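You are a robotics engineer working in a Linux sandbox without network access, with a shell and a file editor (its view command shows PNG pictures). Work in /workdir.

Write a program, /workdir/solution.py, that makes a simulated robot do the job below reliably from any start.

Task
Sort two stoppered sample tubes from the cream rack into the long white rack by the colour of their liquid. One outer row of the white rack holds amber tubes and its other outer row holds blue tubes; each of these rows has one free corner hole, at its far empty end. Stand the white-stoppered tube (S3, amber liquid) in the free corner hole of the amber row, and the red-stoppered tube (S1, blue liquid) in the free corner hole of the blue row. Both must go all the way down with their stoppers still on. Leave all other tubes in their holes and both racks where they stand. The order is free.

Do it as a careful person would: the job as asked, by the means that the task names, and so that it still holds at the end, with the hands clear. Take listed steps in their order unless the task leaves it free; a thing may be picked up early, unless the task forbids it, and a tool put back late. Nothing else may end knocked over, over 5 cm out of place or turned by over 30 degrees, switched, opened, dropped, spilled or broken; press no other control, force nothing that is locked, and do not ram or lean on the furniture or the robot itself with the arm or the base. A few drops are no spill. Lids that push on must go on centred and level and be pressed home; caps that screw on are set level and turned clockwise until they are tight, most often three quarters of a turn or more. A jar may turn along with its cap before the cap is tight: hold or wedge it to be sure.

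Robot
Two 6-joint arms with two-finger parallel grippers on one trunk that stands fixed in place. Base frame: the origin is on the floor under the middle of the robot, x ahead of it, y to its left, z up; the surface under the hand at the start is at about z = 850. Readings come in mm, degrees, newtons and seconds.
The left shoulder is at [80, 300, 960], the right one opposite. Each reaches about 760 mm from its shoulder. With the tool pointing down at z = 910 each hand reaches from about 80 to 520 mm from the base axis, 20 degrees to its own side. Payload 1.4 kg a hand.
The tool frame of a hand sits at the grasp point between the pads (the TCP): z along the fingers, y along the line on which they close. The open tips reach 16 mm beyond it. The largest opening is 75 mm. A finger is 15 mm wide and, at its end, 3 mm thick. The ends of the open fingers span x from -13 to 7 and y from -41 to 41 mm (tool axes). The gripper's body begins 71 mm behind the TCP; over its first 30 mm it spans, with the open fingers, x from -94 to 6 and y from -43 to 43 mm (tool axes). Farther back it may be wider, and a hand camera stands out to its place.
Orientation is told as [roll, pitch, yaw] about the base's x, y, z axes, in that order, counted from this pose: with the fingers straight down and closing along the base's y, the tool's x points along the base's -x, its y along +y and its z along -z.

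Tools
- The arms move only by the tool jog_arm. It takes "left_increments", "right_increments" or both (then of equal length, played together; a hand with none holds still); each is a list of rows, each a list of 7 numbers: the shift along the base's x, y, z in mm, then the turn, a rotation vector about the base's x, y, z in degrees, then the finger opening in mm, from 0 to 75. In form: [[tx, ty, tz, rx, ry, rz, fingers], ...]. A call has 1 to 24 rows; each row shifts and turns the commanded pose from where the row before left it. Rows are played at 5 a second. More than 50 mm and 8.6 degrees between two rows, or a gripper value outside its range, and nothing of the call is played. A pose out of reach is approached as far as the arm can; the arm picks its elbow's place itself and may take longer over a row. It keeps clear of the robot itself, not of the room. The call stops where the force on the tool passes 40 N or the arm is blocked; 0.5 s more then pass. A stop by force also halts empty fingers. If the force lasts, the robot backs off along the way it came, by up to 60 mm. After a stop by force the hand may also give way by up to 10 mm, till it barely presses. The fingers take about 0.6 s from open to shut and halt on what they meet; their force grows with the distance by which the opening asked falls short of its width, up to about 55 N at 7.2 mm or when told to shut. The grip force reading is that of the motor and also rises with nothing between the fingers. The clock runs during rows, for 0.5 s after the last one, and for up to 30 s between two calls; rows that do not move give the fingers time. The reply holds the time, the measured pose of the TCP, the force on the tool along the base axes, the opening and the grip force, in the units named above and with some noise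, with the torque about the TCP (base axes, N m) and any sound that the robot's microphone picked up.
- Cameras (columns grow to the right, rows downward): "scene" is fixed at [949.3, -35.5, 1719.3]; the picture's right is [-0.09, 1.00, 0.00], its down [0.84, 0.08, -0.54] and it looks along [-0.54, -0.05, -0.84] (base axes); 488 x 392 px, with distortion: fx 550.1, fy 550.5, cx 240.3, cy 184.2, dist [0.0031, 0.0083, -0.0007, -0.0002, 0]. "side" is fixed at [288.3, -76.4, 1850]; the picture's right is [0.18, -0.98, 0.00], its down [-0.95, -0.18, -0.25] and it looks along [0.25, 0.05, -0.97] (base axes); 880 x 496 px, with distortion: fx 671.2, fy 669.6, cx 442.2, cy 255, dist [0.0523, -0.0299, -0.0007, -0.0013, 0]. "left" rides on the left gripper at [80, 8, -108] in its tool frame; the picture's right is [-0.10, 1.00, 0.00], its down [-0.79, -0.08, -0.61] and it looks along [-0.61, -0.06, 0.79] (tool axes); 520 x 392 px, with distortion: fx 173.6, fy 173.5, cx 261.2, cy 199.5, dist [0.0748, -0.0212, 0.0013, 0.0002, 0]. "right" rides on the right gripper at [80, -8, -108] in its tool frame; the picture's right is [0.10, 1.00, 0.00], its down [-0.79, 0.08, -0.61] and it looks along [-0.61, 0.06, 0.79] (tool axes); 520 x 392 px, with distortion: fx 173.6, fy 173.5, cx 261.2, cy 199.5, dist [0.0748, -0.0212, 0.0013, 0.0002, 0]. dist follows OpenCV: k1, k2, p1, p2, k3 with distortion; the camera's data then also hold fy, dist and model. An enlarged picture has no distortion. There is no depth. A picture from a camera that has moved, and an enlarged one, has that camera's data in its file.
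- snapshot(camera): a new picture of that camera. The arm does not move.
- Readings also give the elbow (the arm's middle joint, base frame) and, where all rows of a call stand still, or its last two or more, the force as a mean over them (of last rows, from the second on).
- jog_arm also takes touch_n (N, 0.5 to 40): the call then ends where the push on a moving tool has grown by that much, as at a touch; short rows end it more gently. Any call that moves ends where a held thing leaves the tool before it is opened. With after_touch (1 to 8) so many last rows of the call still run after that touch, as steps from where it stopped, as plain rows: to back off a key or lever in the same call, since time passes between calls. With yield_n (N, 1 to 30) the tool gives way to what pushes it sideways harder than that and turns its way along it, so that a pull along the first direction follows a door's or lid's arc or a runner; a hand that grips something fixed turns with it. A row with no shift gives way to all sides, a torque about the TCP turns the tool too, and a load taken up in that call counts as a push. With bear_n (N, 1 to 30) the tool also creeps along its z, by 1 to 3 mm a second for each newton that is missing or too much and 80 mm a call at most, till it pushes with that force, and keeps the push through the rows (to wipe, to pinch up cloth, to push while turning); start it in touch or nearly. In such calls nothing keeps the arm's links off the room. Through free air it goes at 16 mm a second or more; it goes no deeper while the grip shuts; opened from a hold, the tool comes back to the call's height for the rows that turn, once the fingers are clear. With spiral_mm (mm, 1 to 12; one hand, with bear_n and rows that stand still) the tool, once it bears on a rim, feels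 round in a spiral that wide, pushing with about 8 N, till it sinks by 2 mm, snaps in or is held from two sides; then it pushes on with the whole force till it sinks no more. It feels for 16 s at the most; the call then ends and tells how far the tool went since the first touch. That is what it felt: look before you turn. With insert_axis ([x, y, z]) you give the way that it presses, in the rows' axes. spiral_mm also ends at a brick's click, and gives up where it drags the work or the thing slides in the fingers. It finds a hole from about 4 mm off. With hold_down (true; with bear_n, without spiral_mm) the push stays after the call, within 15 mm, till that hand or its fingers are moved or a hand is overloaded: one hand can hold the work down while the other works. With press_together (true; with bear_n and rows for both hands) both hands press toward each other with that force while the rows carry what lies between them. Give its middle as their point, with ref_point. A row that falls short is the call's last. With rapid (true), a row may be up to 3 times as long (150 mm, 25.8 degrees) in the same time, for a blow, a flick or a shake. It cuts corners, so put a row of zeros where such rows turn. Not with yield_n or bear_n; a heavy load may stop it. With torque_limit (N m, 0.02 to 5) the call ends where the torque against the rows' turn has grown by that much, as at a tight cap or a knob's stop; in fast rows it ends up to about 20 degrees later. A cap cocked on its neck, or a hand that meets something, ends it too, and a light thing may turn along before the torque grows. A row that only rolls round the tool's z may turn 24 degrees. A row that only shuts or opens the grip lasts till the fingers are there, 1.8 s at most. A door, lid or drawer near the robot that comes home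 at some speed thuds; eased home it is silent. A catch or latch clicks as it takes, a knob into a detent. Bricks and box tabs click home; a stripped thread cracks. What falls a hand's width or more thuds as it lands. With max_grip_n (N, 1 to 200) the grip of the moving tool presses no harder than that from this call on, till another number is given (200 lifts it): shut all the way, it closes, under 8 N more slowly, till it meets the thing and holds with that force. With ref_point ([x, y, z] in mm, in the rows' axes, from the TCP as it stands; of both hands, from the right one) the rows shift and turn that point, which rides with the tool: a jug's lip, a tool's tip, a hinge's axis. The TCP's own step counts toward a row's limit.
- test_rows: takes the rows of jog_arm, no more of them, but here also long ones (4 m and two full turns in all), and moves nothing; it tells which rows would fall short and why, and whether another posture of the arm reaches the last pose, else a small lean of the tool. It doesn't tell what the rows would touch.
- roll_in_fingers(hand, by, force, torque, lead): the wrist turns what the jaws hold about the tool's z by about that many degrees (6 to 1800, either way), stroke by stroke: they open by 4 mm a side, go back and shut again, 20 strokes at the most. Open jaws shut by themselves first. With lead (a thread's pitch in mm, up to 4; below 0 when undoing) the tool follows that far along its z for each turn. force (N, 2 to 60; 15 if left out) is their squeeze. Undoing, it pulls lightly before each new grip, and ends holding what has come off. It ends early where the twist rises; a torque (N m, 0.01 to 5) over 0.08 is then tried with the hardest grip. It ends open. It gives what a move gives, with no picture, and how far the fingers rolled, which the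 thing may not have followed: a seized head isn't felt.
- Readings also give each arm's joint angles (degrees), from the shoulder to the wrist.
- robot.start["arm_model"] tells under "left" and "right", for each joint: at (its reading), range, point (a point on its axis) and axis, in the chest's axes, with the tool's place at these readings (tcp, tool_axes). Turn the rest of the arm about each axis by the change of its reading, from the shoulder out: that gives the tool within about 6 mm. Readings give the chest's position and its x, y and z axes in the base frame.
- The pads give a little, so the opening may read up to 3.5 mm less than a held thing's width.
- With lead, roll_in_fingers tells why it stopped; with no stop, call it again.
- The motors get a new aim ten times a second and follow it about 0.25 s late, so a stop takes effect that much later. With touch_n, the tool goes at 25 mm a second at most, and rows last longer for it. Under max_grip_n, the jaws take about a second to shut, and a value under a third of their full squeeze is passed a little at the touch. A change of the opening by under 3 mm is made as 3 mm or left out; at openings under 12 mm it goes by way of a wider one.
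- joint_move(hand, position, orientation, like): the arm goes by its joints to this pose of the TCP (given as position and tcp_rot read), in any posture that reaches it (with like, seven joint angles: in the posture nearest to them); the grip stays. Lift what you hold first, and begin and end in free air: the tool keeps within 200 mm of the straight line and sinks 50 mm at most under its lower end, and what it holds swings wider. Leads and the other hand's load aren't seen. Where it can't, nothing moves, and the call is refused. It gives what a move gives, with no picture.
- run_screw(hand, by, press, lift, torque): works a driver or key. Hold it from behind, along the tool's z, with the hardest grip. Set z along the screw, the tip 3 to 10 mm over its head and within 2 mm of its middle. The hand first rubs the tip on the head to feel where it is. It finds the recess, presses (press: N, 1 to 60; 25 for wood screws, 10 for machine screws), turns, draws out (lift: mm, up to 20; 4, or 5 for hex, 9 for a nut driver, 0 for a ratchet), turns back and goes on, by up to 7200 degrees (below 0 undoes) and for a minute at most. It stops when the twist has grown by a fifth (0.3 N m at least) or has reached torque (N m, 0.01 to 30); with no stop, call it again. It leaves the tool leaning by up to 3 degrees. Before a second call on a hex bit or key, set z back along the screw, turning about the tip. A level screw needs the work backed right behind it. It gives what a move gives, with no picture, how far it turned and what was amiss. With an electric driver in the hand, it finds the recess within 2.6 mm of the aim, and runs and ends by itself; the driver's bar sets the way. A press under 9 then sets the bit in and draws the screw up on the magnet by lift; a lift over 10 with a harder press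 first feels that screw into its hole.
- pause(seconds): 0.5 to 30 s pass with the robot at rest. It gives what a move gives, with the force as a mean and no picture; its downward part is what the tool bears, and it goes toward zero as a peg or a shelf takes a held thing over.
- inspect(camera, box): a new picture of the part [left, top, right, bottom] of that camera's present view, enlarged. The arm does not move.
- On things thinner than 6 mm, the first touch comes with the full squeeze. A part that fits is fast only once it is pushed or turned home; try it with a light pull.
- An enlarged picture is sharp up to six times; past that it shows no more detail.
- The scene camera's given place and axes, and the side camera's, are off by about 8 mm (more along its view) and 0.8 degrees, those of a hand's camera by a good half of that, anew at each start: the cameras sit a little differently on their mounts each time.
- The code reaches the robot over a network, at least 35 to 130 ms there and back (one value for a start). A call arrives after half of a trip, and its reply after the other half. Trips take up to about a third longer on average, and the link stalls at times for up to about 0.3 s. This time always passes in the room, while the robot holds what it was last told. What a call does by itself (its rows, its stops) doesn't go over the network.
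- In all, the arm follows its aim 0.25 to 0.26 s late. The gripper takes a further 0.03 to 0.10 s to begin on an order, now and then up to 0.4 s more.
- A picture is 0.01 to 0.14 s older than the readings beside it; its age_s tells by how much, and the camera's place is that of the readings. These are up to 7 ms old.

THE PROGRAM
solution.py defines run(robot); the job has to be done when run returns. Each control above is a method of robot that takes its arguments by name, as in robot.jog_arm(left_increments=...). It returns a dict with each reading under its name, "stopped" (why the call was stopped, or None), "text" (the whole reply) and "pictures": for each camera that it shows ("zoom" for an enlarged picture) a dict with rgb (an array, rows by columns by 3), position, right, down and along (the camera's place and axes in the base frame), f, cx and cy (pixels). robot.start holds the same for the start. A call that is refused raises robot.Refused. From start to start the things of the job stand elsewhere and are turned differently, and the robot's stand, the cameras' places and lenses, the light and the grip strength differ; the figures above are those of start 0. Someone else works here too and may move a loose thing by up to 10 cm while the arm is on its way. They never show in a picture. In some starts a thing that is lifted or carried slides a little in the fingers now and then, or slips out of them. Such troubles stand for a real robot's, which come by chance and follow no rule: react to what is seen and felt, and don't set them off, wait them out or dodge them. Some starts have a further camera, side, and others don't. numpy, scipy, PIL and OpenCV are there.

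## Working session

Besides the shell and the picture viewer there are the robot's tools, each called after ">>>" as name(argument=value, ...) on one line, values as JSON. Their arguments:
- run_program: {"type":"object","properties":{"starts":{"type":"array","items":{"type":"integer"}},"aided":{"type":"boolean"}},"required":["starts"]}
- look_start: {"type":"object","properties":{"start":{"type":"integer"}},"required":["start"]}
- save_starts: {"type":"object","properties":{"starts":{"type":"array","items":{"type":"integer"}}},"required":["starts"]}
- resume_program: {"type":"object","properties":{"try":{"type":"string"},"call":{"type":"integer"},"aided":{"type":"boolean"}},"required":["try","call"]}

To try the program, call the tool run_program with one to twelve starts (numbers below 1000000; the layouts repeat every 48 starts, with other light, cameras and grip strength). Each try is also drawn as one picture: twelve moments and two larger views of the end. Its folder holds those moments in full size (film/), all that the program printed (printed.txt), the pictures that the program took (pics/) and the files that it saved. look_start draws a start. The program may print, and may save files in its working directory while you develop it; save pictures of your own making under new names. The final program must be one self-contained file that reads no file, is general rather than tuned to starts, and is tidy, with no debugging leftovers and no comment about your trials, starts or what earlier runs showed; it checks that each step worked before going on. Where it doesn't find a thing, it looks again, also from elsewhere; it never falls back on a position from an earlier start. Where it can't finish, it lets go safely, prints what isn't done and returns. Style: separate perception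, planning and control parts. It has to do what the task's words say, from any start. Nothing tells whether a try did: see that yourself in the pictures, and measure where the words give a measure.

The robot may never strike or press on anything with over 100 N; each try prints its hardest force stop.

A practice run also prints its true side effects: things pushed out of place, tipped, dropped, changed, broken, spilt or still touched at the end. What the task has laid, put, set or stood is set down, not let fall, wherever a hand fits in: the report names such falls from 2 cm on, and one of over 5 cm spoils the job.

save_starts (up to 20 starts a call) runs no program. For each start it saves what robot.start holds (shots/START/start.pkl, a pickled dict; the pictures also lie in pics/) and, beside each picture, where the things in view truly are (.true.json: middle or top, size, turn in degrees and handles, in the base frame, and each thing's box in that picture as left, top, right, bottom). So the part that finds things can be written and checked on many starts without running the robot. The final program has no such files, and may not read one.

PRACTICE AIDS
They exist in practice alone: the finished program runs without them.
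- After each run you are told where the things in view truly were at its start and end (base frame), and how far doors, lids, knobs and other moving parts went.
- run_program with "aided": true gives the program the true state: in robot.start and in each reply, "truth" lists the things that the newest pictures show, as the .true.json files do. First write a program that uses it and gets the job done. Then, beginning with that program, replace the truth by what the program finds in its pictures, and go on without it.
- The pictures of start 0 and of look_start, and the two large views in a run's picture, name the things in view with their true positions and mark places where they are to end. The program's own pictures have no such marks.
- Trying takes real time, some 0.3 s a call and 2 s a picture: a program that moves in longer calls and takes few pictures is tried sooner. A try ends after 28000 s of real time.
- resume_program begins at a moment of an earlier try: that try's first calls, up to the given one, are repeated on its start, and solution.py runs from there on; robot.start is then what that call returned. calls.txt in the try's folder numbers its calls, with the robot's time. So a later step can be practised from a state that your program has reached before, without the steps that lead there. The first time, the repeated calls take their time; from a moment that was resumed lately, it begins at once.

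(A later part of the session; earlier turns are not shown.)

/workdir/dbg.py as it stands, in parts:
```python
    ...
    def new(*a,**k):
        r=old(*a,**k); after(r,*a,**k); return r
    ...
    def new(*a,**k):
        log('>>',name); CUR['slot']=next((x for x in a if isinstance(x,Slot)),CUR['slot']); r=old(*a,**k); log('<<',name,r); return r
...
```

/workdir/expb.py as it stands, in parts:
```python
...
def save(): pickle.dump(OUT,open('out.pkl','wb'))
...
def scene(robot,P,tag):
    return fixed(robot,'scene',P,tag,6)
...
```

```bash
cd /workdir && cat src/d_kinematics.py src/e_planner.py src/f_control.py
```

```text
# ----------------------------------------------------------------------------- planning

STRAIGHTEST_ELBOW = np.radians(20.0)
LEAST_SPARE = 3.0       # with less reach to spare, an arm sways and can't be steered finely
GRIP_POINT = np.array([FINGER_EDGE, 0.0, 13.5])     # where a held tube crosses the fingers' lower edge
PAD_LEVEL = 80.0        # about where the pads hold a tube, over its bottom
PICK_OPENING, RELEASE_OPENING = 29.0, 26.0
MOST_DROP = 45.0        # where the hand doesn't fit in farther, a tube slides the rest of the way down
TRAVEL_Z = TABLE_Z + 265.0      # a hand at this height carries a tube over everything in the racks


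class Chain:
    """Kinematics of one arm, from the model that the robot gives."""

    def __init__(self, start, hand):
        model = start["arm_model"][hand]
        chest = frame(np.array(start["chest axes"]).T, start["chest position"])
        self.used = [i for i, (low, high) in enumerate(model["range"]) if high > low]
        self.home = np.radians(model["at"])[self.used]
        self.limits = np.radians(model["range"])[self.used]
        self.points = apply(chest, model["point"])[self.used]
        self.axes = unit(np.array(model["axis"])[self.used] @ chest[:3, :3].T)
        self.tool = chest @ frame(np.array(model["tool_axes"]).T, model["tcp"])
        self.base = self.points[0] * (1, 1, 0)
        shoulder, elbow, wrist, _, hand_joint = self.points[1:]
        hub = hand_joint + self.axes[5] * ((self.points[4] - hand_joint) @ self.axes[5])
        self.hub = apply(inverse(self.tool), hub)       # where the last two axes meet
        self.link = np.linalg.norm(hub - wrist)
        self.span = np.linalg.norm(elbow - shoulder) + np.linalg.norm(wrist - elbow) - 3.5

    def forward(self, joints):
        """The tool's pose, the Jacobian, and a point on each joint's axis."""
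        pose, points, axes = np.eye(4), np.empty((6, 3)), np.empty((6, 3))
        for i, angle in enumerate(joints - self.home):
            points[i], axes[i] = apply(pose, self.points[i]), pose[:3, :3] @ self.axes[i]
            pose = pose @ nudge(np.r_[0, 0, 0, self.axes[i] * angle], self.points[i])
        pose = pose @ self.tool
        return pose, np.r_[np.cross(axes, pose[:3, 3] - points).T, axes.T], points

    def pose(self, joints):
        return self.forward(joints)[0]

    def solve(self, pose, joints, by_wrist=False):
        """Joint angles for a pose, from a first guess, and how far (mm) they fall short of it.

        By the wrist, the first joint stays as it is and the tool turns about the vertical instead.
        """
        weights = np.array([1.0, 1.0, 1.0, 200.0, 200.0, 0.0 if by_wrist else 200.0])
        low, high = self.limits.T + [[0.03], [-0.03]]
        low[2] = STRAIGHTEST_ELBOW
        for _ in range(40):
            reached, jacobian, _ = self.forward(joints)
            error = difference(pose, reached) * weights
            if np.abs(error).max() < 0.02:
                break
            jacobian = jacobian * weights[:, None]
            jacobian[:, 0] *= not by_wrist
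            step = np.linalg.solve(jacobian.T @ jacobian + 4 * np.eye(6), jacobian.T @ error)
            moved = np.clip(joints + step * min(1, 0.4 / np.abs(step).max()), low, high)
            if np.abs(moved - joints).max() < 1e-5:
                break
            joints = moved
        return joints, np.linalg.norm(error)

    def spare_reach(self, pose):
        """How much farther the wrist could be from the shoulder than it is in this pose."""
        hub = apply(pose, self.hub)
        outward = unit((hub - self.base) * (1, 1, 0))
        normal = np.cross(UP, outward)
        wrist = hub - self.link * unit(pose[:3, 2] - normal * (pose[:3, 2] @ normal))
        offset = self.points[1] - self.base
        return self.span - np.linalg.norm(wrist - self.base - np.hypot(*offset[:2]) * outward - offset[2] * UP)

    def within_reach(self, pose, spare=20.0):
        """The pose, drawn toward the arm's upright axis as far as that is needed."""
        inward = unit((self.base - pose[:3, 3]) * (1, 1, 0))
        for _ in range(6):
            pose = frame(None, inward * max(spare - self.spare_reach(pose), 0)) @ pose
        return pose

    def can_take(self, pose):
        """Whether the joints' ranges allow this pose, or the nearest one in reach."""
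        guess = np.r_[np.radians(self.bearing(pose[:3, 3])), self.home[1:3], 0.0, self.home[4:]]
        return self.solve(self.within_reach(pose), guess)[1] < 1.0

    def bearing(self, point):
        """Direction (degrees) of a point from the arm's upright axis."""
        return np.degrees(np.arctan2(point[1] - self.base[1], point[0] - self.base[0]))

    def sweep(self, a, b, shift=25.0, swing=5.0):
        """Poses from a (left out) to b, on an arc round the arm's upright axis."""
        spins = [nudge(np.r_[0, 0, 0, np.radians(self.bearing(pose[:3, 3])) * UP], self.base) for pose in (a, b)]
        near, far = inverse(spins[0]) @ a, inverse(spins[1]) @ b
        whole, local = difference(b, a), difference(far, near)
        spin = turn_vector(spins[1][:3, :3] @ spins[0][:3, :3].T)
        count = int(np.ceil(max(np.linalg.norm(whole[:3]) / shift, np.degrees(np.linalg.norm(whole[3:])) / swing, 1)))
        return [nudge(np.r_[0, 0, 0, spin * t], self.base) @ spins[0] @ nudge(local * t, near[:3, 3]) @ near
                for t in np.arange(1, count + 1) / count]


Slot = namedtuple("Slot", "rack hole")
Stance = namedtuple("Stance", "cost pitch aside")       # of a hand at an upright tube, in degrees
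Plan = namedtuple("Plan", "cost hand stance pivots")
PITCHES = range(64, 102, 2)
SWING_COST = 14.0       # of pivoting a tube in the fingers, against the other costs of a stance


def slot_point(places, slot, height):
    """The point on a hole's axis at this height over the table."""
    return apply(places[slot.rack], (*slot.hole, height))


def slot_ends(slot):
    """The ends, in its rack's frame, of the stretch of a hole's axis where a tube may stand."""
    return np.array([(*slot.hole, slot.rack.seat), (*slot.hole, slot.rack.guide + TUBE_LENGTH + STOPPER_HEIGHT)])


def grip_height(pitch):
    """How far over a tube's bottom the fingers take it, so that they hold the glass and not the stopper."""
    sin, cos = np.sin(np.radians(pitch)), np.cos(np.radians(pitch))
    return TUBE_LENGTH - max(24.0 / sin, 16.5 / (sin - cos))


def grip_pose(chain, bottom, pitch, aside):
    """The tool's pose at an upright tube; aside (degrees) turns it out of the arm's plane."""
    rotation = tool_rotation(pitch, chain.bearing(bottom) + aside)
    return frame(rotation, bottom + grip_height(pitch) * UP - rotation @ GRIP_POINT)


def pitch_of(held):
    """The pitch (degrees) at which a hand holds a tube upright; held is the tube's pose on the tool."""
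    return np.degrees(np.arctan2(-held[0, 2], -held[2, 2]))


def swung(held, pitch):
    """A held tube's pose after it has pivoted between the pads, to stand upright at this pitch."""
    return nudge(np.radians([0, 0, 0, 0, pitch - pitch_of(held), 0]), apply(held, PAD_LEVEL * UP)) @ held


def carry_pose(chain, bottom, held, aside):
    """The tool's pose that holds a tube upright with its bottom there."""
    rotation = tool_rotation(pitch_of(held), chain.bearing(bottom) + aside)
    rotation = turn_onto(rotation @ held[:3, 2], UP) @ rotation
    return frame(rotation, bottom - rotation @ held[:3, 3])


def dipped(pose, dip, back=0.0):
    """A pose drawn back and tipped down by dip (degrees), so that the hand's camera sees more of what lies below."""
    behind = unit(pose[:3, 2] * (-1, -1, 0))
    return nudge(np.r_[back * behind, np.radians(max(dip, 0)) * np.cross(behind, UP)], pose[:3, 3]) @ pose


def look_pose(chain, point, distance, dip, aside=0.0):
    """A pose from which the hand's camera looks down at a point; dip and aside are in degrees."""
    yaw = chain.bearing(point) + aside
    sight = tool_rotation(90 - dip, yaw)[:, 2]
    rotation = tool_rotation(78 - dip, yaw)
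    return chain.within_reach(frame(rotation, point - distance * sight - rotation @ (80, 0, -108)))


def plan_post(chain, point, asides, heading):
    """A pose for a look at a point, from a little above it and clear of another hand that points at it along heading.

    It takes the first of the asides (degrees, toward the other arm) that will do, and gets as near as the arm reaches.
    """
    side = np.sign(chain.base[1])
    for aside in asides:
        for distance in range(350, 620, 15):
            pose = look_pose(chain, point, distance, np.degrees(np.arcsin(135 / distance)), aside * side)
            gap = side * np.cross(unit(heading * (1, 1, 0)), pose[:3, 3] - point)[2]
            if chain.spare_reach(pose) > 21 and (gap > 135 or distance > 420):
                break
        if gap > 135 and chain.can_take(pose):
            break
    return pose


def clearance(pose, shape, places, own, table=True):
    """The room (mm) that is left round the gripper beyond its margins; own is the slot that it works at."""
    def gap(sideways, upward):
        return np.where((sideways > 0) & (upward > 0), np.hypot(sideways, upward), np.maximum(sideways, upward))

    gaps = []
    for rack, place in places.items():
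        points = apply(inverse(place) @ pose, shape[:, :3])
        if table:
            gaps.append(points[:, 2] - 4.0)
        for middle, half, top in rack.blocks:
            gaps.append(gap((np.abs(points[:, :2] - middle) - half).max(1), points[:, 2] - top) - 6.5)
        for hole, top in rack.tubes.items():
            if (rack, hole) != own:
                gaps.append(gap(np.hypot(*(points[:, :2] - hole).T) - STOPPER_RADIUS, points[:, 2] - top) - 6.0)
    return (np.min(gaps, 0) - shape[:, 3]).min()


def release_height(hand, slot, pose, held, margin):
    """How near to its seat a tube can be lowered, with the tool turned as in this pose, before the gripper would
    touch something. From the other rack, whose place is less sure, it keeps this margin in addition.
    """
    shape = gripper_points(RELEASE_OPENING, hand.camera_y)
    seated = frame(pose[:3, :3], slot_point(hand.places, slot, slot.rack.seat) - pose[:3, :3] @ held[:3, 3])
    height = 0.0
    while height < 60:
        room = min(clearance(frame(None, height * UP) @ seated, shape, {rack: place}, slot)
                   - margin * (rack is not slot.rack) for rack, place in hand.places.items())
        if room > -0.2:
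            break
        height += max(-room, 1.0)
    return height


def strain(hand, pose):
    """The cost of working this near the end of an arm's reach."""
    spare = hand.chain.spare_reach(hand.unlevelled(pose))
    return np.maximum(np.subtract((40, 22, 10), spare), 0) ** 2 @ (0.012, 0.1, 0.4) if spare > -25 else np.inf


def best_stance(hand, pitch, cost_and_pose):
    """The cheapest stance at this pitch that the joints' ranges allow."""
    options = [(*cost_and_pose(aside), aside) for aside in range(-24, 25, 8)]
    for cost, pose, aside in sorted(options, key=lambda option: option[0]):
        if cost < np.inf and hand.chain.can_take(pose):
            return Stance(cost, pitch, aside)
    return Stance(np.inf, pitch, 0)


def pick_stance(hand, slot, pitch):
    def cost_and_pose(aside):
        pose = grip_pose(hand.chain, slot_point(hand.places, slot, slot.rack.seat), pitch, aside)
        room = clearance(pose, shape, hand.places, slot)
        cost = strain(hand, frame(None, 55 * UP) @ pose) + 0.3 * max(5 - room, 0) ** 2 + 0.01 * aside ** 2
        return cost if room > -5 else np.inf, pose

    shape = gripper_points(PICK_OPENING, hand.camera_y)
    return best_stance(hand, pitch, cost_and_pose)


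def place_stance(hand, slot, held):
    def cost_and_pose(aside):
        pose = carry_pose(hand.chain, slot_point(hand.places, slot, slot.rack.top + 6), held, aside)
        cost = strain(hand, pose) + 0.015 * aside ** 2 + 0.04 * (pitch_of(held) - 60) ** 2
        height = release_height(hand, slot, pose, held, 3.0) if cost < np.inf else np.inf
        return cost + 1.7 * max(height - 12, 0) if height < MOST_DROP else np.inf, pose

    return best_stance(hand, pitch_of(held), cost_and_pose)


def plan_placing(hand, slot):
    """The best stance to stand the held tube in a slot; its pitch may call for pivoting the tube first."""
    stances = [place_stance(hand, slot, hand.held)]
    if stances[0].cost > SWING_COST:
        for pitch in PITCHES:
            if pitch > stances[0].pitch + 3:
                stance = place_stance(hand, slot, swung(hand.held, pitch))
                stances.append(stance._replace(cost=stance.cost + SWING_COST))
    return min(stances)


def plan_transfer(hand, source, target):
    """The best stance for this hand to pick a tube with, if it is to go to another slot."""
    bottom = slot_point(hand.places, source, source.rack.seat)
    picks = [pick_stance(hand, source, pitch) for pitch in PITCHES]
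    places = [place_stance(hand, target, inverse(grip_pose(hand.chain, bottom, pitch, 0)) @ frame(None, bottom))
              for pitch in PITCHES]
    return min((Plan(pick.cost + place.cost + SWING_COST * (later > 0), hand, pick, later > 0)
                for index, pick in enumerate(picks) for later, place in enumerate(places[index:])),
               key=lambda plan: plan.cost)


def plan_table_spot(hand, near, pitch):
    """A pose at this pitch that holds the tube's bottom over a free spot of the table between the robot and a rack."""
    def option(spot):
        rotation = tool_rotation(pitch, hand.chain.bearing(spot))
        pose = frame(rotation, spot - rotation @ hand.held[:3, 3])
        path = [frame(None, (TRAVEL_Z - pose[2, 3]) * UP) @ pose, pose, pose @ frame(None, 50 * UP)]
        room = min(clearance(each, shape, hand.places, None, table=False) for each in path[1:])
        return all(map(hand.chain.can_take, path)), min(room, hand.chain.spare_reach(path[-1]), 40.0), pose

    shape = gripper_points(PICK_OPENING, hand.camera_y)
    x, y, z = hand.places[near][:3, 3]
    start_x = hand.chain.tool[0, 3]     # the hand starts over the table
    spots = itertools.product(np.linspace(x - 160, start_x + 30, 5), y + np.array([0, -60, 60, -120, 120]), [z + 25])
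    return max(map(option, np.array(list(spots))), key=lambda entry: entry[:2])[-1]


# ----------------------------------------------------------------------------- control

GRIP_LIMIT = 7.9        # N; a light grip lets a tube pivot in the fingers before it can drag a rack
SQUEEZES = [(6.3, 8.5)] * 5 + [(5.5, 10.0)] * 3 + [(5.0, 12.0)] * 4 + [(3.0, 12.0)] * 4     # to accept, grip by grip
PIVOT_LOSS = 1.8        # by which a grip slackens as the tube pivots; one that gets too slack tightens hard
GLASS_WIDTHS = (9.0, 12.4)      # what the opening reads when the pads are on a tube's glass
CREEP_PACE = 0.8        # mm a row
JOINT_PLAY = np.radians([0.2, 0.76, 0.27, 0.24, 0.25, 0.25])    # how far friction lets each joint trail its aim


class Trouble(Exception):
    """A step didn't work out."""


class Arm:
    """Drives one arm. Its poses are as the motors read them."""

    def __init__(self, robot, side):
        self.robot, self.side = robot, side
        self.chain = Chain(robot.start, side)
        self.read(robot.start)
        self.slack = np.zeros(6)    # how far each joint's aim lies ahead of it
        self.opening = 75.0

    def read(self, reply):
        roll, pitch, yaw = reply[self.side + "_tcp_rot"]
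        self.pose = frame(tool_rotation(-pitch, yaw, roll), reply[self.side + "_position"])
        self.joints = np.radians(reply[self.side + "_joint angles"])[self.chain.used]
        self.width, self.squeeze = reply[self.side + "_gripper_width"], reply[self.side + "_finger_force"]

    @property
    def command(self):
        return self.chain.pose(self.joints + self.slack)

    def play(self, commands, **options):
        """Commands these poses one after the other and reads where the arm got to."""
        steps = [difference(b, a) for a, b in zip([self.command, *commands], commands)]
        rows = [[*map(float, step[:3]), *map(float, np.degrees(step[3:])), float(self.opening)] for step in steps]
        for first in range(0, len(rows), 24):
            reply = self.robot.jog_arm(**{self.side + "_increments": rows[first:first + 24]}, **options)
            self.read(reply)
            if reply["stopped"]:
                self.slack = np.zeros(6)
                raise Trouble(f"the {self.side} arm was stopped: {reply['stopped']}")
            if "out of reach" in reply["text"]:     # the rest of the rows wasn't played
                return

    def go(self, *poses, pace=25.0):
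        """Commands a path through these poses, in rows of at most pace mm."""
        path = [step for a, b in zip([self.command, *poses], poses) for step in self.chain.sweep(a, b, pace)]
        aim, slack = self.joints + self.slack, self.slack
        for pose in path:
            last, aim = aim, self.chain.solve(pose, aim)[0]
            slack = np.clip(slack + aim - last, -JOINT_PLAY, JOINT_PLAY)
        self.play(path + path[-1:] * 3)
        self.slack = slack

    def ease(self, shift, spin=(0, 0, 0), about=None, pace=CREEP_PACE, by_wrist=False, spare=10.0):
        """Shifts the tool and turns it about a point, taking up each joint's play before that joint is to move."""
        def goal(part):
            return self.chain.within_reach(nudge(np.r_[shift, spin] * part, centre) @ start, spare)

        start = self.chain.pose(self.joints)
        centre = start[:3, 3] + (0 if about is None else about - self.pose[:3, 3])
        end = self.chain.solve(goal(1.0), self.joints, by_wrist)[0]
        length = max(np.linalg.norm(shift), 150 * np.linalg.norm(spin), 150 * np.abs(end - self.joints).max(), 1.0)
        count, path = int(np.ceil(length / pace)), [self.joints]
        for part in np.arange(1, count + 1) / count:
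            path.append(self.chain.solve(goal(part), path[-1], by_wrist)[0])
        leads = JOINT_PLAY * np.clip(np.diff(path, axis=0) * count / np.radians(0.05), -1, 1)
        aims = [self.joints + (self.slack + leads[0]) / 2, self.joints + leads[0], *(path[1:] + leads)]
        self.play([self.chain.pose(aim) for aim in aims], yield_n=30)
        way = np.sign(leads[-1])
        followed = (self.joints - path[0]) * way > np.radians(0.15)
        self.slack = np.where(followed, way * JOINT_PLAY, np.clip(aims[-1] - self.joints, -JOINT_PLAY, JOINT_PLAY))
        if by_wrist:    # an idle joint that creeps is being drawn by its aim
            self.slack[0] *= -0.7

    def rise(self, height):
        """Lifts the hand straight up, and slowly, since a soft arm dips as it starts on a quick move."""
        self.ease(height * UP, pace=2.5)

    def set_opening(self, opening):
        self.opening = opening
        self.play([self.command] * 2)

    def grip(self):
        self.opening = 0.0
        self.play([self.command] * 9, max_grip_n=GRIP_LIMIT)

    def holding(self):
        return self.opening == 0 and self.width > GLASS_WIDTHS[0]
```

```bash
cd /workdir && cat src/g_hand.py
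```

```text
class Hand(Arm):
    """An arm that steers by its camera.

    The motors read a pose that is some way off, so each hand keeps its own places for the racks,
    and the tilt that sets the racks upright in its pictures.
    """

    def __init__(self, robot, side):
        super().__init__(robot, side)
        self.lens = View(robot.start["pictures"][side])
        self.mount = self.given_mount = inverse(self.pose) @ self.lens.pose
        self.calibrated = False
        self.camera_y = self.mount[1, 3]
        self.tilt = np.eye(3)
        self.places = {}
        self.colour = None      # the sample in the fingers
        self.held = None        # and its pose on the tool

    def tool(self):
        return frame(self.tilt @ self.pose[:3, :3], self.pose[:3, 3])

    def camera(self):
        return self.tool() @ self.mount

    def tool_in(self, rack):
        """The tool's pose in a rack's frame."""
        return inverse(self.places[rack]) @ self.tool()

    def tube_in(self, rack):
        """The held tube's pose in a rack's frame."""
        return self.tool_in(rack) @ self.held

    def take_in(self, view):
        """Takes the tool's pose from a picture's data, since an arm at rest may still creep."""
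        self.pose = view.pose @ inverse(self.given_mount)
        return view

    def zoom(self, points, margin=8.0):
        return self.take_in(enlarge(self.robot, self.side, self.lens, points, margin))

    def snapshot(self):
        return self.take_in(View(self.robot.snapshot(camera=self.side)["pictures"][self.side]))

    def expected(self, rack):
        """A rack's pose in the camera's frame, by what was last seen of it and the arm's moves since."""
        return inverse(self.camera()) @ self.places[rack]

    def calibrate(self):
        """Finds where the camera sits on the tool; the fingers have to be open before something light."""
        tips = [[FINGER_EDGE, side * 42, z] for side in (-1, 1) for z in (-25, FINGER_REACH + 8)]
        mount = find_mount(self.zoom(apply(inverse(self.mount), tips)), self.mount, self.width)
        if mount is not None:
            self.mount, self.calibrated = mount, True

    def note(self, rack, seen):
        """Takes in that the rack has this pose in the camera's frame."""
        self.tilt = turn_onto((self.pose @ self.mount @ seen)[:3, 2], UP)
        self.places[rack] = self.camera() @ seen

    def in_sight(self, rack, pose):
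        """The points on a rack's edges that the camera has in view."""
        points = apply(pose, rack.edges[:, :3])
        return points[self.lens.inside(self.lens.pixels(points), -20)]

    def locate(self, rack, wide=False, least=FAIR_FIT, within=np.inf):
        """Finds a rack near where it is expected; returns the picture and the rack's pose in it.

        A fit doesn't count if it puts the tool farther than within from where the motors have it.
        """
        expected, fits = self.expected(rack), []
        for swing in (0.2,) if wide else (0.0, 0.12):
            pose = fit_rack(self.snapshot(), rack, expected, swing)[0] if swing else expected
            points = self.in_sight(rack, pose)
            if len(points) < 60:
                continue
            if wide:
                points = np.r_[points, apply(pose, np.insert(rack.holes.reshape(-1, 2), 2, rack.seat + 115, axis=1))]
            view = self.zoom(points)
            for search in (0.03, 0.08):
                fitted, score = fit_rack(view, rack, pose, search)
                jump = np.linalg.norm(difference(inverse(self.mount @ fitted), self.tool_in(rack))[:3])
                fits.append((fitted, score * (jump < within), view))
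                if fits[-1][1] > GOOD_FIT:
                    break
            if fits[-1][1] > GOOD_FIT:
                break
        pose, score, view = max(fits, key=lambda fit: fit[1], default=(None, 0, None))
        if score < least:
            raise Trouble(f"the {self.side} camera doesn't see the {rack.name} rack where it should be")
        self.note(rack, pose)
        return view, pose

    def follow(self, view, rack, least=WEAK_FIT):
        """Follows a rack in a picture that was taken after a short move; False if the rack doesn't show in it."""
        pose, score = follow_rack(view, rack, self.expected(rack))
        if score > least:
            self.note(rack, pose)
        return score > least

    def track(self, rack, least=WEAK_FIT):
        """As follow, in a new picture; where the rack doesn't show, the motors' readings have to do."""
        points = self.in_sight(rack, self.expected(rack))
        return self.follow(self.zoom(points) if len(points) else self.snapshot(), rack, least)

    def fit_tube(self, parts, spread, least=FAIR_FIT):
        """Finds how the tube lies in the fingers, from a picture of each of these stretches of it."""
        if not self.holding():
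            raise Trouble("the tube has left the fingers")
        in_camera = inverse(self.mount) @ self.held
        sights = [(self.zoom(apply(in_camera, np.outer(part, UP)), 4.0), self.mount) for part in parts]
        held = self.held
        for _ in range(3):
            start, axis = held, held[:3, 2]
            across = unit(np.cross((0, 1, 0), axis))
            pivot = frame(np.c_[across, np.cross(axis, across), axis], apply(start, PAD_LEVEL * UP))
            held, edges, _ = TubeFit(sights, self.colour, start, pivot, (*spread, 0.001)).best()
            if abs(pitch_of(held) - pitch_of(start)) < 1.0:
                break
        if np.mean(edges) < least or min(edges) < 0.3:
            return False
        self.held = held
        return True

    def measure_tube(self, afresh=False):
        """Measures the held tube by its two ends, after a view of all of it if it may lie far off."""
        ends = ((75, 118), (-14, 30)), (1.2, 0.5, 1.0, 0.005, 0.05)
        if not afresh and self.fit_tube(*ends, least=GOOD_FIT):
            return
        if not (self.fit_tube(((-35, 130),), (2.0, 1.0, 5.0, 0.025, 0.25)) and self.fit_tube(*ends)):
            raise Trouble("the tube doesn't show between the fingers")

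    def sight(self, rack, points):
        """An enlarged picture of points in a rack's frame, and the camera's pose in that frame."""
        return self.zoom(apply(self.expected(rack), points), 4.0), inverse(self.expected(rack))

    def cover(self, rack):
        """A test for which points, in a rack's frame, that rack and these fingers hide from an eye."""
        def hidden(points, eye):
            return rack.hidden(points, eye) | behind_fingers(apply(to_tool, points), apply(to_tool, eye), self.width)

        to_tool = inverse(self.tool_in(rack))
        return hidden

    def fit_held(self, rack, sights, shift, slide, lean):
        """The held tube's pose in a rack's frame by these sights, if it may be this far off; None if it doesn't show."""
        tube, spread = self.tube_in(rack), (shift, shift, slide, lean, lean, 0.001)
        pivot = tube @ frame(None, PAD_LEVEL * UP)
        tube, edges, _ = TubeFit(sights, self.colour, tube, pivot, spread, self.cover(rack)).best()
        return tube if edges[0] > 0.25 and min(edges) > 0.15 else None

    def cross_check(self, watcher):
        """Measures the held tube with this hand's camera, which sees the rack, and the watcher's."""
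        rack = watcher.slot.rack
        ends = apply(self.tube_in(rack), TUBE_ENDS)
        sights = [watcher.sight(ends), self.sight(rack, ends)]
        tube = self.fit_held(rack, sights, 1.0, 1.5, 0.02 if ends[0, 2] > rack.top - 8 else 0.008)
        if tube is not None:
            self.held = inverse(self.tool_in(rack)) @ tube
        return tube is not None

    def triangulate(self, watcher, doubt=1.2):
        """Finds the rack, which this hand's camera doesn't see, by where the watcher sees the held tube at it."""
        rack = watcher.slot.rack
        ends, before = apply(self.tube_in(rack), TUBE_ENDS), self.tool_in(rack)
        view, camera = watcher.sight(ends)
        watcher.go_to(not watcher.inner)
        sights = [watcher.sight(ends)]
        tube = self.fit_held(rack, [self.sight(rack, ends)], 0.3, 1.5, 0.012)
        if tube is not None:
            self.held = inverse(self.tool_in(rack)) @ tube
        sights.append((view, self.tool_in(rack) @ inverse(before) @ camera))    # the arm may have crept meanwhile
        tube, expected = self.fit_held(rack, sights, doubt, doubt + 0.5, 0.015 + 0.003 * doubt), self.tube_in(rack)
        if tube is not None:
            lean = turn_onto(tube[:3, 2], expected[:3, 2]) if tube[2, 3] > rack.top else np.eye(3)
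            shift = apply(expected, PAD_LEVEL * UP) - lean @ apply(tube, PAD_LEVEL * UP)
            self.note(rack, self.expected(rack) @ frame(lean, shift))
            self.held = inverse(self.tool_in(rack)) @ tube
        return tube is not None

    def unlevelled(self, pose):
        """What the motors would read in a pose."""
        return frame(self.tilt.T @ pose[:3, :3], pose[:3, 3])

    def as_read(self, pose):
        """What to command for a pose, drawn well into the arm's reach since a stretched arm sways."""
        return self.chain.within_reach(self.unlevelled(pose))

    def travel(self, pose):
        """Goes to a pose by way of a height at which nothing is in the way."""
        pose = self.as_read(pose)
        ends = [frame(end[:3, :3], (*end[:2, 3], max(end[2, 3], TRAVEL_Z))) for end in (self.command, pose)]
        self.go(*map(self.chain.within_reach, ends), pose)

    def look_at(self, slot, aside=0.0):
        """Goes to where the camera has a slot's rack in full view, and finds the rack."""
        distance, dip = (280.0, 43.0) if self.holding() else (250.0, 35.0)
        self.travel(look_pose(self.chain, slot_point(self.places, slot, slot.rack.top), distance, dip, aside))
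        return self.locate(slot.rack, wide=True)

    def approach(self, pose, gain=1.0, pace=8.0):
        """Moves by what lies between the tool, as it was last seen, and a pose."""
        error = gain * difference(pose, self.tool())
        self.ease(error[:3], error[3:] * (np.abs(error[3:]).max() > 0.008), pace=pace)


class Watcher:
    """The free hand, looking at a slot from the side. To see in depth it has a second post, nearer the other arm."""

    def __init__(self, hand, worker, slot):
        self.hand, self.worker, self.slot, self.inner = hand, worker, slot, False
        hand.travel(self.post())
        hand.locate(slot.rack, wide=True)

    def post(self):
        point = slot_point(self.hand.places, self.slot, self.slot.rack.top + 20)
        if self.inner:
            return plan_post(self.hand.chain, point, range(16, -12, -4), self.worker.tool()[:3, 2])
        return plan_post(self.hand.chain, point, range(-26, 0, 4), point - self.worker.chain.base)

    def go_to(self, inner):
        if inner != self.inner:
            self.inner = inner
            self.hand.go(self.hand.as_read(self.post()))
            self.hand.locate(self.slot.rack)

    def sight(self, points):
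        """A picture of points in the rack's frame and of the holes round the slot, and the camera's pose in that frame."""
        hand, (rack, hole) = self.hand, self.slot
        near = rack.edges[np.linalg.norm(rack.edges[:, :3] - (*hole, rack.top), axis=1) < 45, :3]
        view = hand.zoom(apply(hand.expected(rack), np.r_[points, near]))
        hand.follow(view, rack)
        return view, inverse(hand.expected(rack))
```

```bash
cd /workdir && cat src/h_skills.py; cat x_var.py; cat dbg.py; cat mk.sh
```

```text
def pick(plan, slot, colour):
    """Takes a tube by its glass, just under the stopper."""
    def goal(height):
        bottom = slot_point(hand.places, slot, slot.rack.seat + height)
        return grip_pose(hand.chain, bottom, stance.pitch, stance.aside)

    def settle(height, sideways, upward, gain):
        for _ in range(8):
            error = difference(goal(height), hand.tool())[:3]
            if np.hypot(*error[:2]) < sideways and abs(error[2]) < upward:
                return
            hand.ease(gain * error, pace=4.0)
            hand.locate(slot.rack)
        if np.linalg.norm(error) > 2 * np.hypot(sideways, upward):
            raise Trouble("the hand doesn't come to rest at the tube")

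    hand, stance = plan.hand, plan.stance
    hand.opening = 44.0
    hand.go(hand.as_read(dipped(goal(72), stance.pitch - 66)))
    hand.locate(slot.rack)
    hand.approach(goal(52))
    hand.locate(slot.rack)
    settle(48, 3.0, 8.0, 0.9)
    hand.opening = PICK_OPENING
    for height in (32, 16, 6):
        hand.approach(goal(height))
        hand.locate(slot.rack)
    lower = 0.0
    for attempt, (least, most) in enumerate(SQUEEZES, 1):
        settle(-lower, 1.4, 1.8, 0.75)
        hand.grip()
        if GLASS_WIDTHS[0] < hand.width < GLASS_WIDTHS[1] and least < hand.squeeze - PIVOT_LOSS * plan.pivots < most:
            break
        if hand.width > GLASS_WIDTHS[1] and hand.squeeze > SQUEEZES[-1][0]:    # the pads are on the stopper
            lower = 4.0
        hand.set_opening(PICK_OPENING - 1.2 * attempt % 3)      # how hard the jaws land depends on where they start
        hand.locate(slot.rack)
    else:
        raise Trouble("the fingers don't close lightly on the glass")
    hand.track(slot.rack)
    hand.colour = colour
    hand.held = inverse(hand.tool()) @ frame(None, slot_point(hand.places, slot, slot.rack.seat))


def beyond(error, slack):
    """What is left of an error that is worth correcting."""
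    return error * np.clip(np.linalg.norm(error) / slack - 0.5, 0, 1)


class Pilot:
    """Steers a held tube along the axis of a slot, in small steps and by sight.

    In a hole the tube gives way by pivoting in the fingers, so it is steered as it would lie if it were free.
    """

    def __init__(self, hand, slot, watcher=None):
        self.hand, self.slot, self.rack, self.watcher = hand, slot, slot.rack, watcher
        self.free_axis = hand.held[:3, 2]
        self.misses = 0

    def height(self):
        """Of the tube's bottom over the table."""
        return self.hand.tube_in(self.rack)[2, 3]

    def lowest(self):
        """The least height at which the hand still fits in."""
        return self.rack.seat + release_height(self.hand, self.slot, self.hand.tool(), self.hand.held, -4.0)

    def misalignment(self):
        """The tube's point at the rack's plates (on the tool), its offset from the hole's axis, and the lean."""
        hand, rack = self.hand, self.rack
        plate = rack.top if self.height() > rack.guide + 12 else rack.guide
        point = apply(hand.held, PAD_LEVEL * UP) + (max(plate - self.height(), LEDGE) - PAD_LEVEL) * self.free_axis
        tool = hand.tool_in(rack)
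        return point, apply(tool, point)[:2] - self.slot.hole, np.cross(UP, tool[:3, :3] @ self.free_axis)

    def observe(self):
        if not self.hand.holding():
            raise Trouble("the tube has left the fingers")
        sees_rack = self.hand.track(self.rack, FAIR_FIT if self.watcher else WEAK_FIT)
        if self.watcher:
            measure = self.hand.cross_check if sees_rack else self.hand.triangulate
            self.misses = 0 if measure(self.watcher) else self.misses + 1
            if self.misses > 2 or (self.misses and self.height() > self.rack.top - LEDGE - 2):
                raise Trouble("the tube isn't made out at its hole")
        if self.height() > self.rack.top:
            self.free_axis = self.hand.held[:3, 2]

    def step(self, rise, aim=(0, 0), gain=1.0, pace=CREEP_PACE):
        """One slow step along the axis, which also takes out a part of the misalignment."""
        point, offset, lean = self.misalignment()
        to_base = self.hand.places[self.rack][:3, :3]
        error, across = to_base @ np.r_[gain * beyond(aim - offset, 0.4), 0], self.hand.tool()[:3, 1]
        shift = 0.7 * error - 0.22 * (error @ across) * across + rise * to_base[:, 2]   # the wrist tends to overshoot
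        spin = -0.5 * gain * to_base @ beyond(lean, 0.005)
        self.hand.ease(shift, spin, apply(self.hand.tool(), point), pace, np.linalg.norm(offset) < 4, LEAST_SPARE)
        self.observe()

    def draw_out(self, step, pace=CREEP_PACE):
        """Eases the tube up till it is clear of the hole."""
        for _ in range(30):
            if self.height() > self.rack.top + 4:
                return
            self.step(step, pace=pace)
        raise Trouble("the tube doesn't come out of its hole")

    def hover(self):
        """Eases the tube down to the hole's mouth."""
        self.observe()
        for _ in range(16):
            gap, off = self.height() - self.rack.top, np.linalg.norm(self.misalignment()[1])
            if gap < 3.5 and off < 1.5:
                return
            self.step(-0.3 * (gap - 6) if gap < 10 and off > 1.5 else -min(0.4 * gap + 0.5, 6))
        raise Trouble("the tube doesn't come to rest over its hole")

    def descend(self, centre, plate=-np.inf):
        """Eases the tube's ledge past a plate, or else the tube as far down as the hand fits; False if it sticks."""
        lag = waited = catches = 0      # how far the command has gone on without the tube; steps spent on centring it
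        for _ in range(45):
            height, offset = self.height(), self.misalignment()[1]
            gap, end = height + LEDGE - plate, max(plate - LEDGE - 3.8, self.lowest())
            if height < end + 2.0:
                return True
            if lag > (5.5 if gap < 1.5 else 9):
                if gap > 1.5 or catches == 6:
                    break
                centre.note(offset, WALL_PLAY, BOTTOM_PLAY)
                rise, waited, catches = lag + 3.0, 0, catches + 1
            elif -0.5 < gap < 4 and lag < 1.5 and waited < 2 and np.linalg.norm(centre.aim() - offset) > 0.7:
                rise, waited = 0.0, waited + 1
            else:
                rise = -min(np.clip(gap / 2.2, 2.2, 6), 0.6 * (height - end) + 0.8)
            self.step(rise, centre.aim(), gain=float(lag < 1.5))
            lag = 0 if height - self.height() > 0.8 or rise > 0 else lag - rise
        return False

    def insert(self):
        """Eases the tube from the hole's mouth through both plates; False if it sticks on the way."""
        centre = HoleCentre()
        for plate in (self.rack.top, self.rack.guide):
            if not self.descend(centre, plate):
                return False
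            centre = HoleCentre(centre.aim())
        with contextlib.suppress(Trouble):      # from here on the plates guide it to its seat
            self.descend(centre)
        return True

    def caught(self):
        """Whether the tube, which has been let go, is seen to stand on the rim of the guide plate's hole."""
        self.watcher.go_to(inner=False)
        sight = self.watcher.sight(slot_ends(self.slot))
        tube = find_standing(sight, *self.slot, self.hand.colour, self.hand.cover(self.rack))
        return tube is not None and tube[2, 3] > (self.rack.seat + self.rack.guide) / 2

    def let_go(self):
        """Opens the fingers. A tube that then catches on the guide plate is taken again and set straight."""
        hand, ledge = self.hand, self.rack.guide - LEDGE
        hand.set_opening(RELEASE_OPENING)
        for _ in range(4):
            if self.height() < ledge - 3.5 or not self.caught():
                break
            with contextlib.suppress(Trouble):
                hand.grip()
                hand.held = hand.held @ frame(None, (ledge - self.height()) * UP)
                hand.triangulate(self.watcher, 4.0)
                self.observe()
                self.free_axis = hand.held[:3, 2]
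                for _ in range(3):
                    self.step(0.0)
            hand.set_opening(RELEASE_OPENING)
        hand.colour = hand.held = None


def swing(hand, rack, pitch):
    """Pivots the held tube between the pads, by easing its bottom onto the table, to stand upright at this pitch."""
    hand.travel(plan_table_spot(hand, rack, max(pitch_of(hand.held) - 50, 30)))
    for _ in range(30):
        left = pitch - pitch_of(hand.held)
        if left < 1.0 or hand.pose[2, 3] < hand.places[rack][2, 3] + 20:
            break
        across = hand.tool()[:3, :3] @ unit(np.cross((0, 1, 0), hand.held[:3, 2]))
        hand.ease(min(1.3 * left, 6.0) * across, pace=1.5)
        hand.measure_tube()
    hand.rise(20.0)
    hand.measure_tube()


def align(hand, watcher, aside):
    """Brings the held tube upright over a hole, by way of a pose from which the camera sees more of the rack."""
    def goal(height):
        return carry_pose(hand.chain, slot_point(hand.places, slot, slot.rack.top + height), hand.held, aside)

    slot = watcher.slot
    hand.go(hand.as_read(dipped(goal(62), max(pitch_of(hand.held) - 62, 12), 55.0)))
    hand.locate(slot.rack)
    hand.measure_tube()
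    for height in (50, 36, 24):
        hand.approach(goal(height))
        try:
            hand.locate(slot.rack, least=GOOD_FIT, within=12.0)
        except Trouble:     # the rack lies under the camera's view
            if not hand.triangulate(watcher, height / 8):
                raise


def place(hand, other, slot):
    """Stands the held tube in a slot, with the other hand watching, and backs away."""
    hand.look_at(slot)
    hand.measure_tube(afresh=True)
    watcher = Watcher(other, hand, slot)
    stance = plan_placing(hand, slot)
    for _ in range(3):
        if stance.pitch > pitch_of(hand.held) + 3:
            watcher.go_to(inner=False)
            swing(hand, slot.rack, stance.pitch)
            hand.look_at(slot)
        align(hand, watcher, stance.aside)
        better = plan_placing(hand, slot)       # only here does it show how far the arm truly reaches
        if better.pitch < pitch_of(hand.held) + 3:
            break
        stance = better
    else:
        raise Trouble(f"the {hand.side} hand doesn't reach the hole")
    pilot = Pilot(hand, slot, watcher)
    for _ in range(3):
        pilot.hover()
        if pilot.insert():
            break
        pilot.draw_out(6.0)
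        pilot.step(12.0, pace=3.0)
    else:
        raise Trouble("the tube sticks in its hole")
    pilot.let_go()
    hand.rise(45.0)
    watcher.go_to(inner=False)


def lay_down(hand, rack):
    """Lays the held tube on a free spot of the table."""
    hand.travel(plan_table_spot(hand, rack, max(pitch_of(hand.held) - 88, 0)))
    hand.ease(-20.0 * UP, pace=2.5)
    hand.set_opening(RELEASE_OPENING)
    hand.colour = hand.held = None
    hand.rise(60.0)


import glob
def which(start):
    for f in glob.glob('/workdir/shots/*/start.pkl'):
        s=pickle.load(open(f,'rb'))
        if np.allclose(s['pictures']['scene']['position'],start['pictures']['scene']['position'],atol=.05) and np.allclose(s['pictures']['side']['position'],start['pictures']['side']['position'],atol=.05): return int(f.split('/')[-2])
VAR={5:'noside',33:'noside',23:'noside',38:'noside',39:'noside',3:'noside',2:'back',1:'back',4:'lay',31:'lay',6:'moved',7:'moved'}
_run2=run
def run(robot):
    global ATTEMPTS
    v=VAR.get(which(robot.start)); log('VARIANT',v); print(v)
    if v=='noside': del robot.start['pictures']['side']
    if v in('back','lay'):
        ATTEMPTS=2; old=Pilot.hover
        def hover(p):
            old(p)
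            if v=='lay' or p.rack.name=='white':
                if p.rack.name=='white': p.descend(HoleCentre(),p.rack.top)
                raise Trouble('forced')
        Pilot.hover=hover
    if v=='moved':
        n=[0]; rng=np.random.default_rng(which(robot.start)); oldf=Job.fetch
        def shift(job,rack,d):
            a=rng.uniform(0,6.3); log('MOVE',rack.name,d,round(a,1))
            for h in job.hands: h.places[rack]=frame(None,(d*np.cos(a),d*np.sin(a),0))@h.places[rack]@frame(turn(0.15*UP))
        def fetch(job,c):
            n[0]+=1
            if n[0] in(1,3): shift(job,job.cream,90 if n[0]==1 else 40)
            h=oldf(job,c); shift(job,job.white,45 if job.done else 90); return h
        Job.fetch=fetch
    _run2(robot)


# ---- development logging
import pickle,time,traceback,functools
np.set_printoptions(precision=1,suppress=True,linewidth=200)
LOG=open('log.txt','w'); T0=time.time(); DATA=[]; CALLS=[0]; LAST={}
import re
def log(*a): print(f'[{CALLS[0]}]',re.sub(r' +',' ',' '.join(map(str,a))).replace('[ ','[').replace(' ]',']'),file=LOG,flush=True)
def wrap(owner,name,after):
    old=getattr(owner,name) if isinstance(owner,type) else globals()[name]
    @functools.wraps(old)
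    def new(*a,**k):
        r=old(*a,**k); after(r,*a,**k); return r
    setattr(owner,name,new) if isinstance(owner,type) else globals().__setitem__(name,new)
def announce(name):
    old=globals()[name]
    def new(*a,**k):
        log('>>',name); CUR['slot']=next((x for x in a if isinstance(x,Slot)),CUR['slot']); r=old(*a,**k); log('<<',name,r); return r
    globals()[name]=new
CUR={'slot':None}; BAD=[]
for n in ('pick','align','place','swing','lay_down'): announce(n)
for n in ('hover','descend','draw_out','let_go'): wrap(Pilot,n,lambda r,*a,n=n,**k:log('<<',n,r))
wrap(None,'fit_rack',lambda r,*a,**k:LAST.setdefault('s',[]).append(round(float(r[1]),2)))
wrap(None,'follow_rack',lambda r,*a,**k:LAST.setdefault('f',[]).append(int(100*r[1])))
def state(h):
    s=CUR['slot']; o=''
    if s:
        if h.held is None:
            T=h.tool(); e=apply(T,GRIP_POINT)-slot_point(h.places,s,s.rack.seat); o=f'grip pt {turn(-np.radians(h.chain.bearing(T[:3,3]))*UP)@e} pitch {np.degrees(np.arccos(-T[2,2])):.1f}'
        else:
            T=inverse(h.places[s.rack])@h.tool()@h.held; o=f'tip {T[:3,3]-np.r_[s.hole,s.rack.top]} lean {np.degrees(T[:2,2])}'
    return o+f' lead {difference(h.command,h.pose)[:3]} w {h.width} spare {h.chain.spare_reach(h.command):.0f}'
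wrap(Hand,'locate',lambda r,h,rack,wide=False,least=0,within=0:(LAST.pop('s',None) if LAST.get('post') else log(h.side[0],rack.name,LAST.pop('s',None),state(h),(f'place {h.places[rack][:3,3]} tilt {np.degrees(turn_vector(h.tilt))}' if wide else ''))))
_fa=Pilot.step
def _step(p,rise,aim=(0,0),gain=1.0,pace=CREEP_PACE):
    h,slot=p.hand,p.slot; p0=h.pose[2,3]; LAST.pop('f',None); _fa(p,rise,aim,gain,pace)
    _,o,l=p.misalignment(); T=h.tube_in(slot.rack)
    log('M' if slot.rack.name=='white' else 'C',f'{rise:.1f}','g' if gain else '-',f'dz {h.pose[2,3]-p0:.1f} z {T[2,3]-slot.rack.top:.1f}','off',o,'g',apply(T,72*UP)[:2]-slot.hole,'tip',T[:2,3]-slot.hole,'aim',np.array(aim),'in',inverse(h.held)[:3,3],f'sp {h.chain.spare_reach(h.pose):.0f} sq {h.squeeze}'+(f' low {p.lowest()-slot.rack.seat:.0f}' if p.watcher else ''),LAST.get('tf'),np.array(LAST.pop('f',[])))
Pilot.step=_step
wrap(TubeFit,'best',lambda r,f:LAST.update(tf=np.array(r[1])*100//1))
wrap(TubeFit,'best',lambda r,f:log('  tube',100*np.array(r[1])//1,round(r[2],2),'moved tip',apply(inverse(f.pivot)@r[0],0*UP)-apply(inverse(f.pivot)@f.start,0*UP),'top',apply(inverse(f.pivot)@r[0],100*UP)-apply(inverse(f.pivot)@f.start,100*UP)))
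wrap(Hand,'calibrate',lambda r,h:log('mount',h.side,h.calibrated,h.mount[:3,3]))
wrap(Arm,'grip',lambda r,h:log('GRIP',h.width,h.squeeze))
wrap(None,'search_rack',lambda r,robot,cam,whole,models:log('search',cam,models[0].name,LAST.pop('s',None),None if r[1] is None else ((whole.pose@r[2])[:3,3],np.degrees(turn_vector((whole.pose@r[2])[:3,:3])))))
wrap(None,'best_model',lambda r,*a:log('models',LAST.pop('s',None)))
wrap(None,'read_rack',lambda r,*a:log('contents',np.array(r[0]).tolist(),{k:np.array(v).tolist() for k,v in r[1].items()}))
wrap(None,'find_standing',lambda r,s,rack,hole,*a:log('standing',None if r is None else (r[:3,3]-np.r_[hole,rack.seat],np.degrees(r[:2,2]))))
_he=hole_evidence; EV=[]
def hole_evidence(*a):
    r=_he(*a); EV.append(r)
    if len(EV)==12: log('glass',[round(float(e[0]),2) for e in EV]); EV.clear()
    return r
wrap(None,'plan_transfer',lambda r,h,*a:log('plan',h.side,f'{r.cost:.0f}',r.stance[1:],r.pivots))
wrap(None,'plan_placing',lambda r,h,s:log('placing',h.side,f'{r.cost:.0f} p{r.pitch:.0f} a{r.aside} now {pitch_of(h.held):.0f} spare',round(h.chain.spare_reach(h.unlevelled(carry_pose(h.chain,slot_point(h.places,s,109),swung(h.held,r.pitch),r.aside)))),'rel',round(release_height(h,s,carry_pose(h.chain,slot_point(h.places,s,109),swung(h.held,r.pitch),r.aside),swung(h.held,r.pitch),3))))
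wrap(Hand,'measure_tube',lambda r,h,afresh=False:log('held',f'{pitch_of(h.held):.1f}',inverse(h.held)[:3,3],'z',round(h.pose[2,3]),h.width,h.squeeze))
wrap(Trouble,'__init__',lambda r,s,*a:log('TROUBLE',*a,LAST.pop('s',None)))
_tr=Hand.triangulate
def _tri(h,w,doubt=1.2):
    a=h.tube_in(w.slot.rack); LAST['post']=1
    try: r=_tr(h,w,doubt)
    finally: LAST['post']=0
    b=h.tube_in(w.slot.rack); log('  tri',r,'pad moved',apply(b,80*UP)-apply(a,80*UP),'lean',np.degrees(b[:2,2]-a[:2,2]),f'pitch {pitch_of(h.held):.1f}',(state(h) if doubt>2 else '')); return r
Hand.triangulate=_tri
class Proxy:
    def __init__(s,robot): s._r=robot; s.start=robot.start; s.Refused=robot.Refused
    def __getattr__(s,n):
        def call(**k):
            if len(BAD)>3 or CALLS[0]>1100: raise SystemError('blow-up?')
            CALLS[0]+=1; t=time.time(); r=getattr(s._r,n)(**k)
            LAST.update({h:r.get(h+'_wrist_force') for h in ('left','right')}); LAST['truth']=r.get('truth')
            if n=='jog_arm' and time.time()-t>20+4*len(k.get('left_increments') or k.get('right_increments'))*.2: log('SLOW',time.time()-t); BAD.append(1)
            if r.get('stopped'): log('STOPPED',r['stopped'])
            for line in r['text'].splitlines():
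                if any(w in line for w in ('sound','thud','click','heard','short')): log('TEXT',line[:200])
            return r
        return call
_run=run
def run(robot):
    try: _run(Proxy(robot))
    except Exception: log(traceback.format_exc()[-700:]); print(traceback.format_exc()[-120:])
    log('real',round(time.time()-T0))
#!/bin/bash
cd /workdir; cat src/[a-z]_*.py $@ > solution.py; python3 -m py_compile solution.py
```

```bash
cd /workdir && ls runs | grep 058; ls runs/058_start23/pics | head -8; cat runs/058_start23/log.txt | head -20; cat runs/058_start38/log.txt | head -12; python3 - <<'E'
from PIL import Image
import glob
ims=[]
for s in (23,38):
    f=sorted(glob.glob(f'runs/058_start{s}/pics/*scene.png'))
    print(f[:3])
    ims.append([Image.open(f'shots/{s}/pics/000_scene.png') if glob.glob(f'shots/{s}/pics/000_scene.png') else Image.open(f[0]),Image.open(f[-1])])
W=Image.new('RGB',(1100,820))
for i,r in enumerate(ims):
    for j,im in enumerate(r): W.paste(im,(j*550,i*410))
W.save('/tmp/v.png')
E
```

```text
058_start1
058_start2
058_start23
058_start31
058_start33
058_start38
058_start39
058_start4
058_start5
058_start6
058_start7
000_left.json
000_left.png
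000_right.json
000_right.png
000_scene.json
000_scene.png
000_side.json
000_side.png
[0] VARIANT noside
[3] mount left True [83.5 3.9 -106.9]
[6] mount right True [80. -3.7 -105.2]
[10] models [0.84]
[10] search scene cream None (array([441.2, 221.8, 864.]), array([-0., -0., 0.]))
[12] models [0.39, 0.26, 0.15, 0.2]
[13] models [0.26, 0.4, 0.15, 0.23]
[14] models [0.3, 0.29, 0.3, 0.31]
[14] search scene white None (array([604.3, -19.2, 866.5]), array([-0. , -0.4, 0.2]))
[14] TROUBLE the white rack isn't seen None
[18] models [0.84]
[18] search scene cream None (array([441.2, 221.9, 864.]), array([-0., -0., 0.]))
[20] models [0.07, 0.16, 0.09, 0.06]
[21] models [0.11, 0.1, 0.12, 0.12]
[22] models [0.33, 0.17, 0.41, 0.29]
[22] search scene white None (array([333. , 609.9, 858.9]), array([-0.6, -3. , 174.7]))
[22] TROUBLE the white rack isn't seen None
[26] models [0.83]
[26] search scene cream None (array([441.1, 221.7, 864.1]), array([-0., -0., 0.]))
[28] models [0.4, 0.32, 0.43, 0.41]
[0] VARIANT noside
[3] mount left True [79.3 5.5 -103.6]
[6] mount right True [82.1 -7.5 -102.9]
[10] models [0.25]
[11] models [0.35]
[12] models [0.35]
[12] search scene cream None (array([443.2, 139. , 843.9]), array([-0.8, 0.7, 0.2]))
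[12] TROUBLE the cream rack isn't seen None
[16] models [0.34]
[17] models [0.17]
[18] models [0.19]
[18] search scene cream None (array([444.3, 141.7, 841.8]), array([-0.9, 0.4, 0.3]))
['runs/058_start23/pics/000_scene.png', 'runs/058_start23/pics/012_scene.png', 'runs/058_start23/pics/014_scene.png']
['runs/058_start38/pics/000_scene.png', 'runs/058_start38/pics/012_scene.png', 'runs/058_start38/pics/018_scene.png']
```

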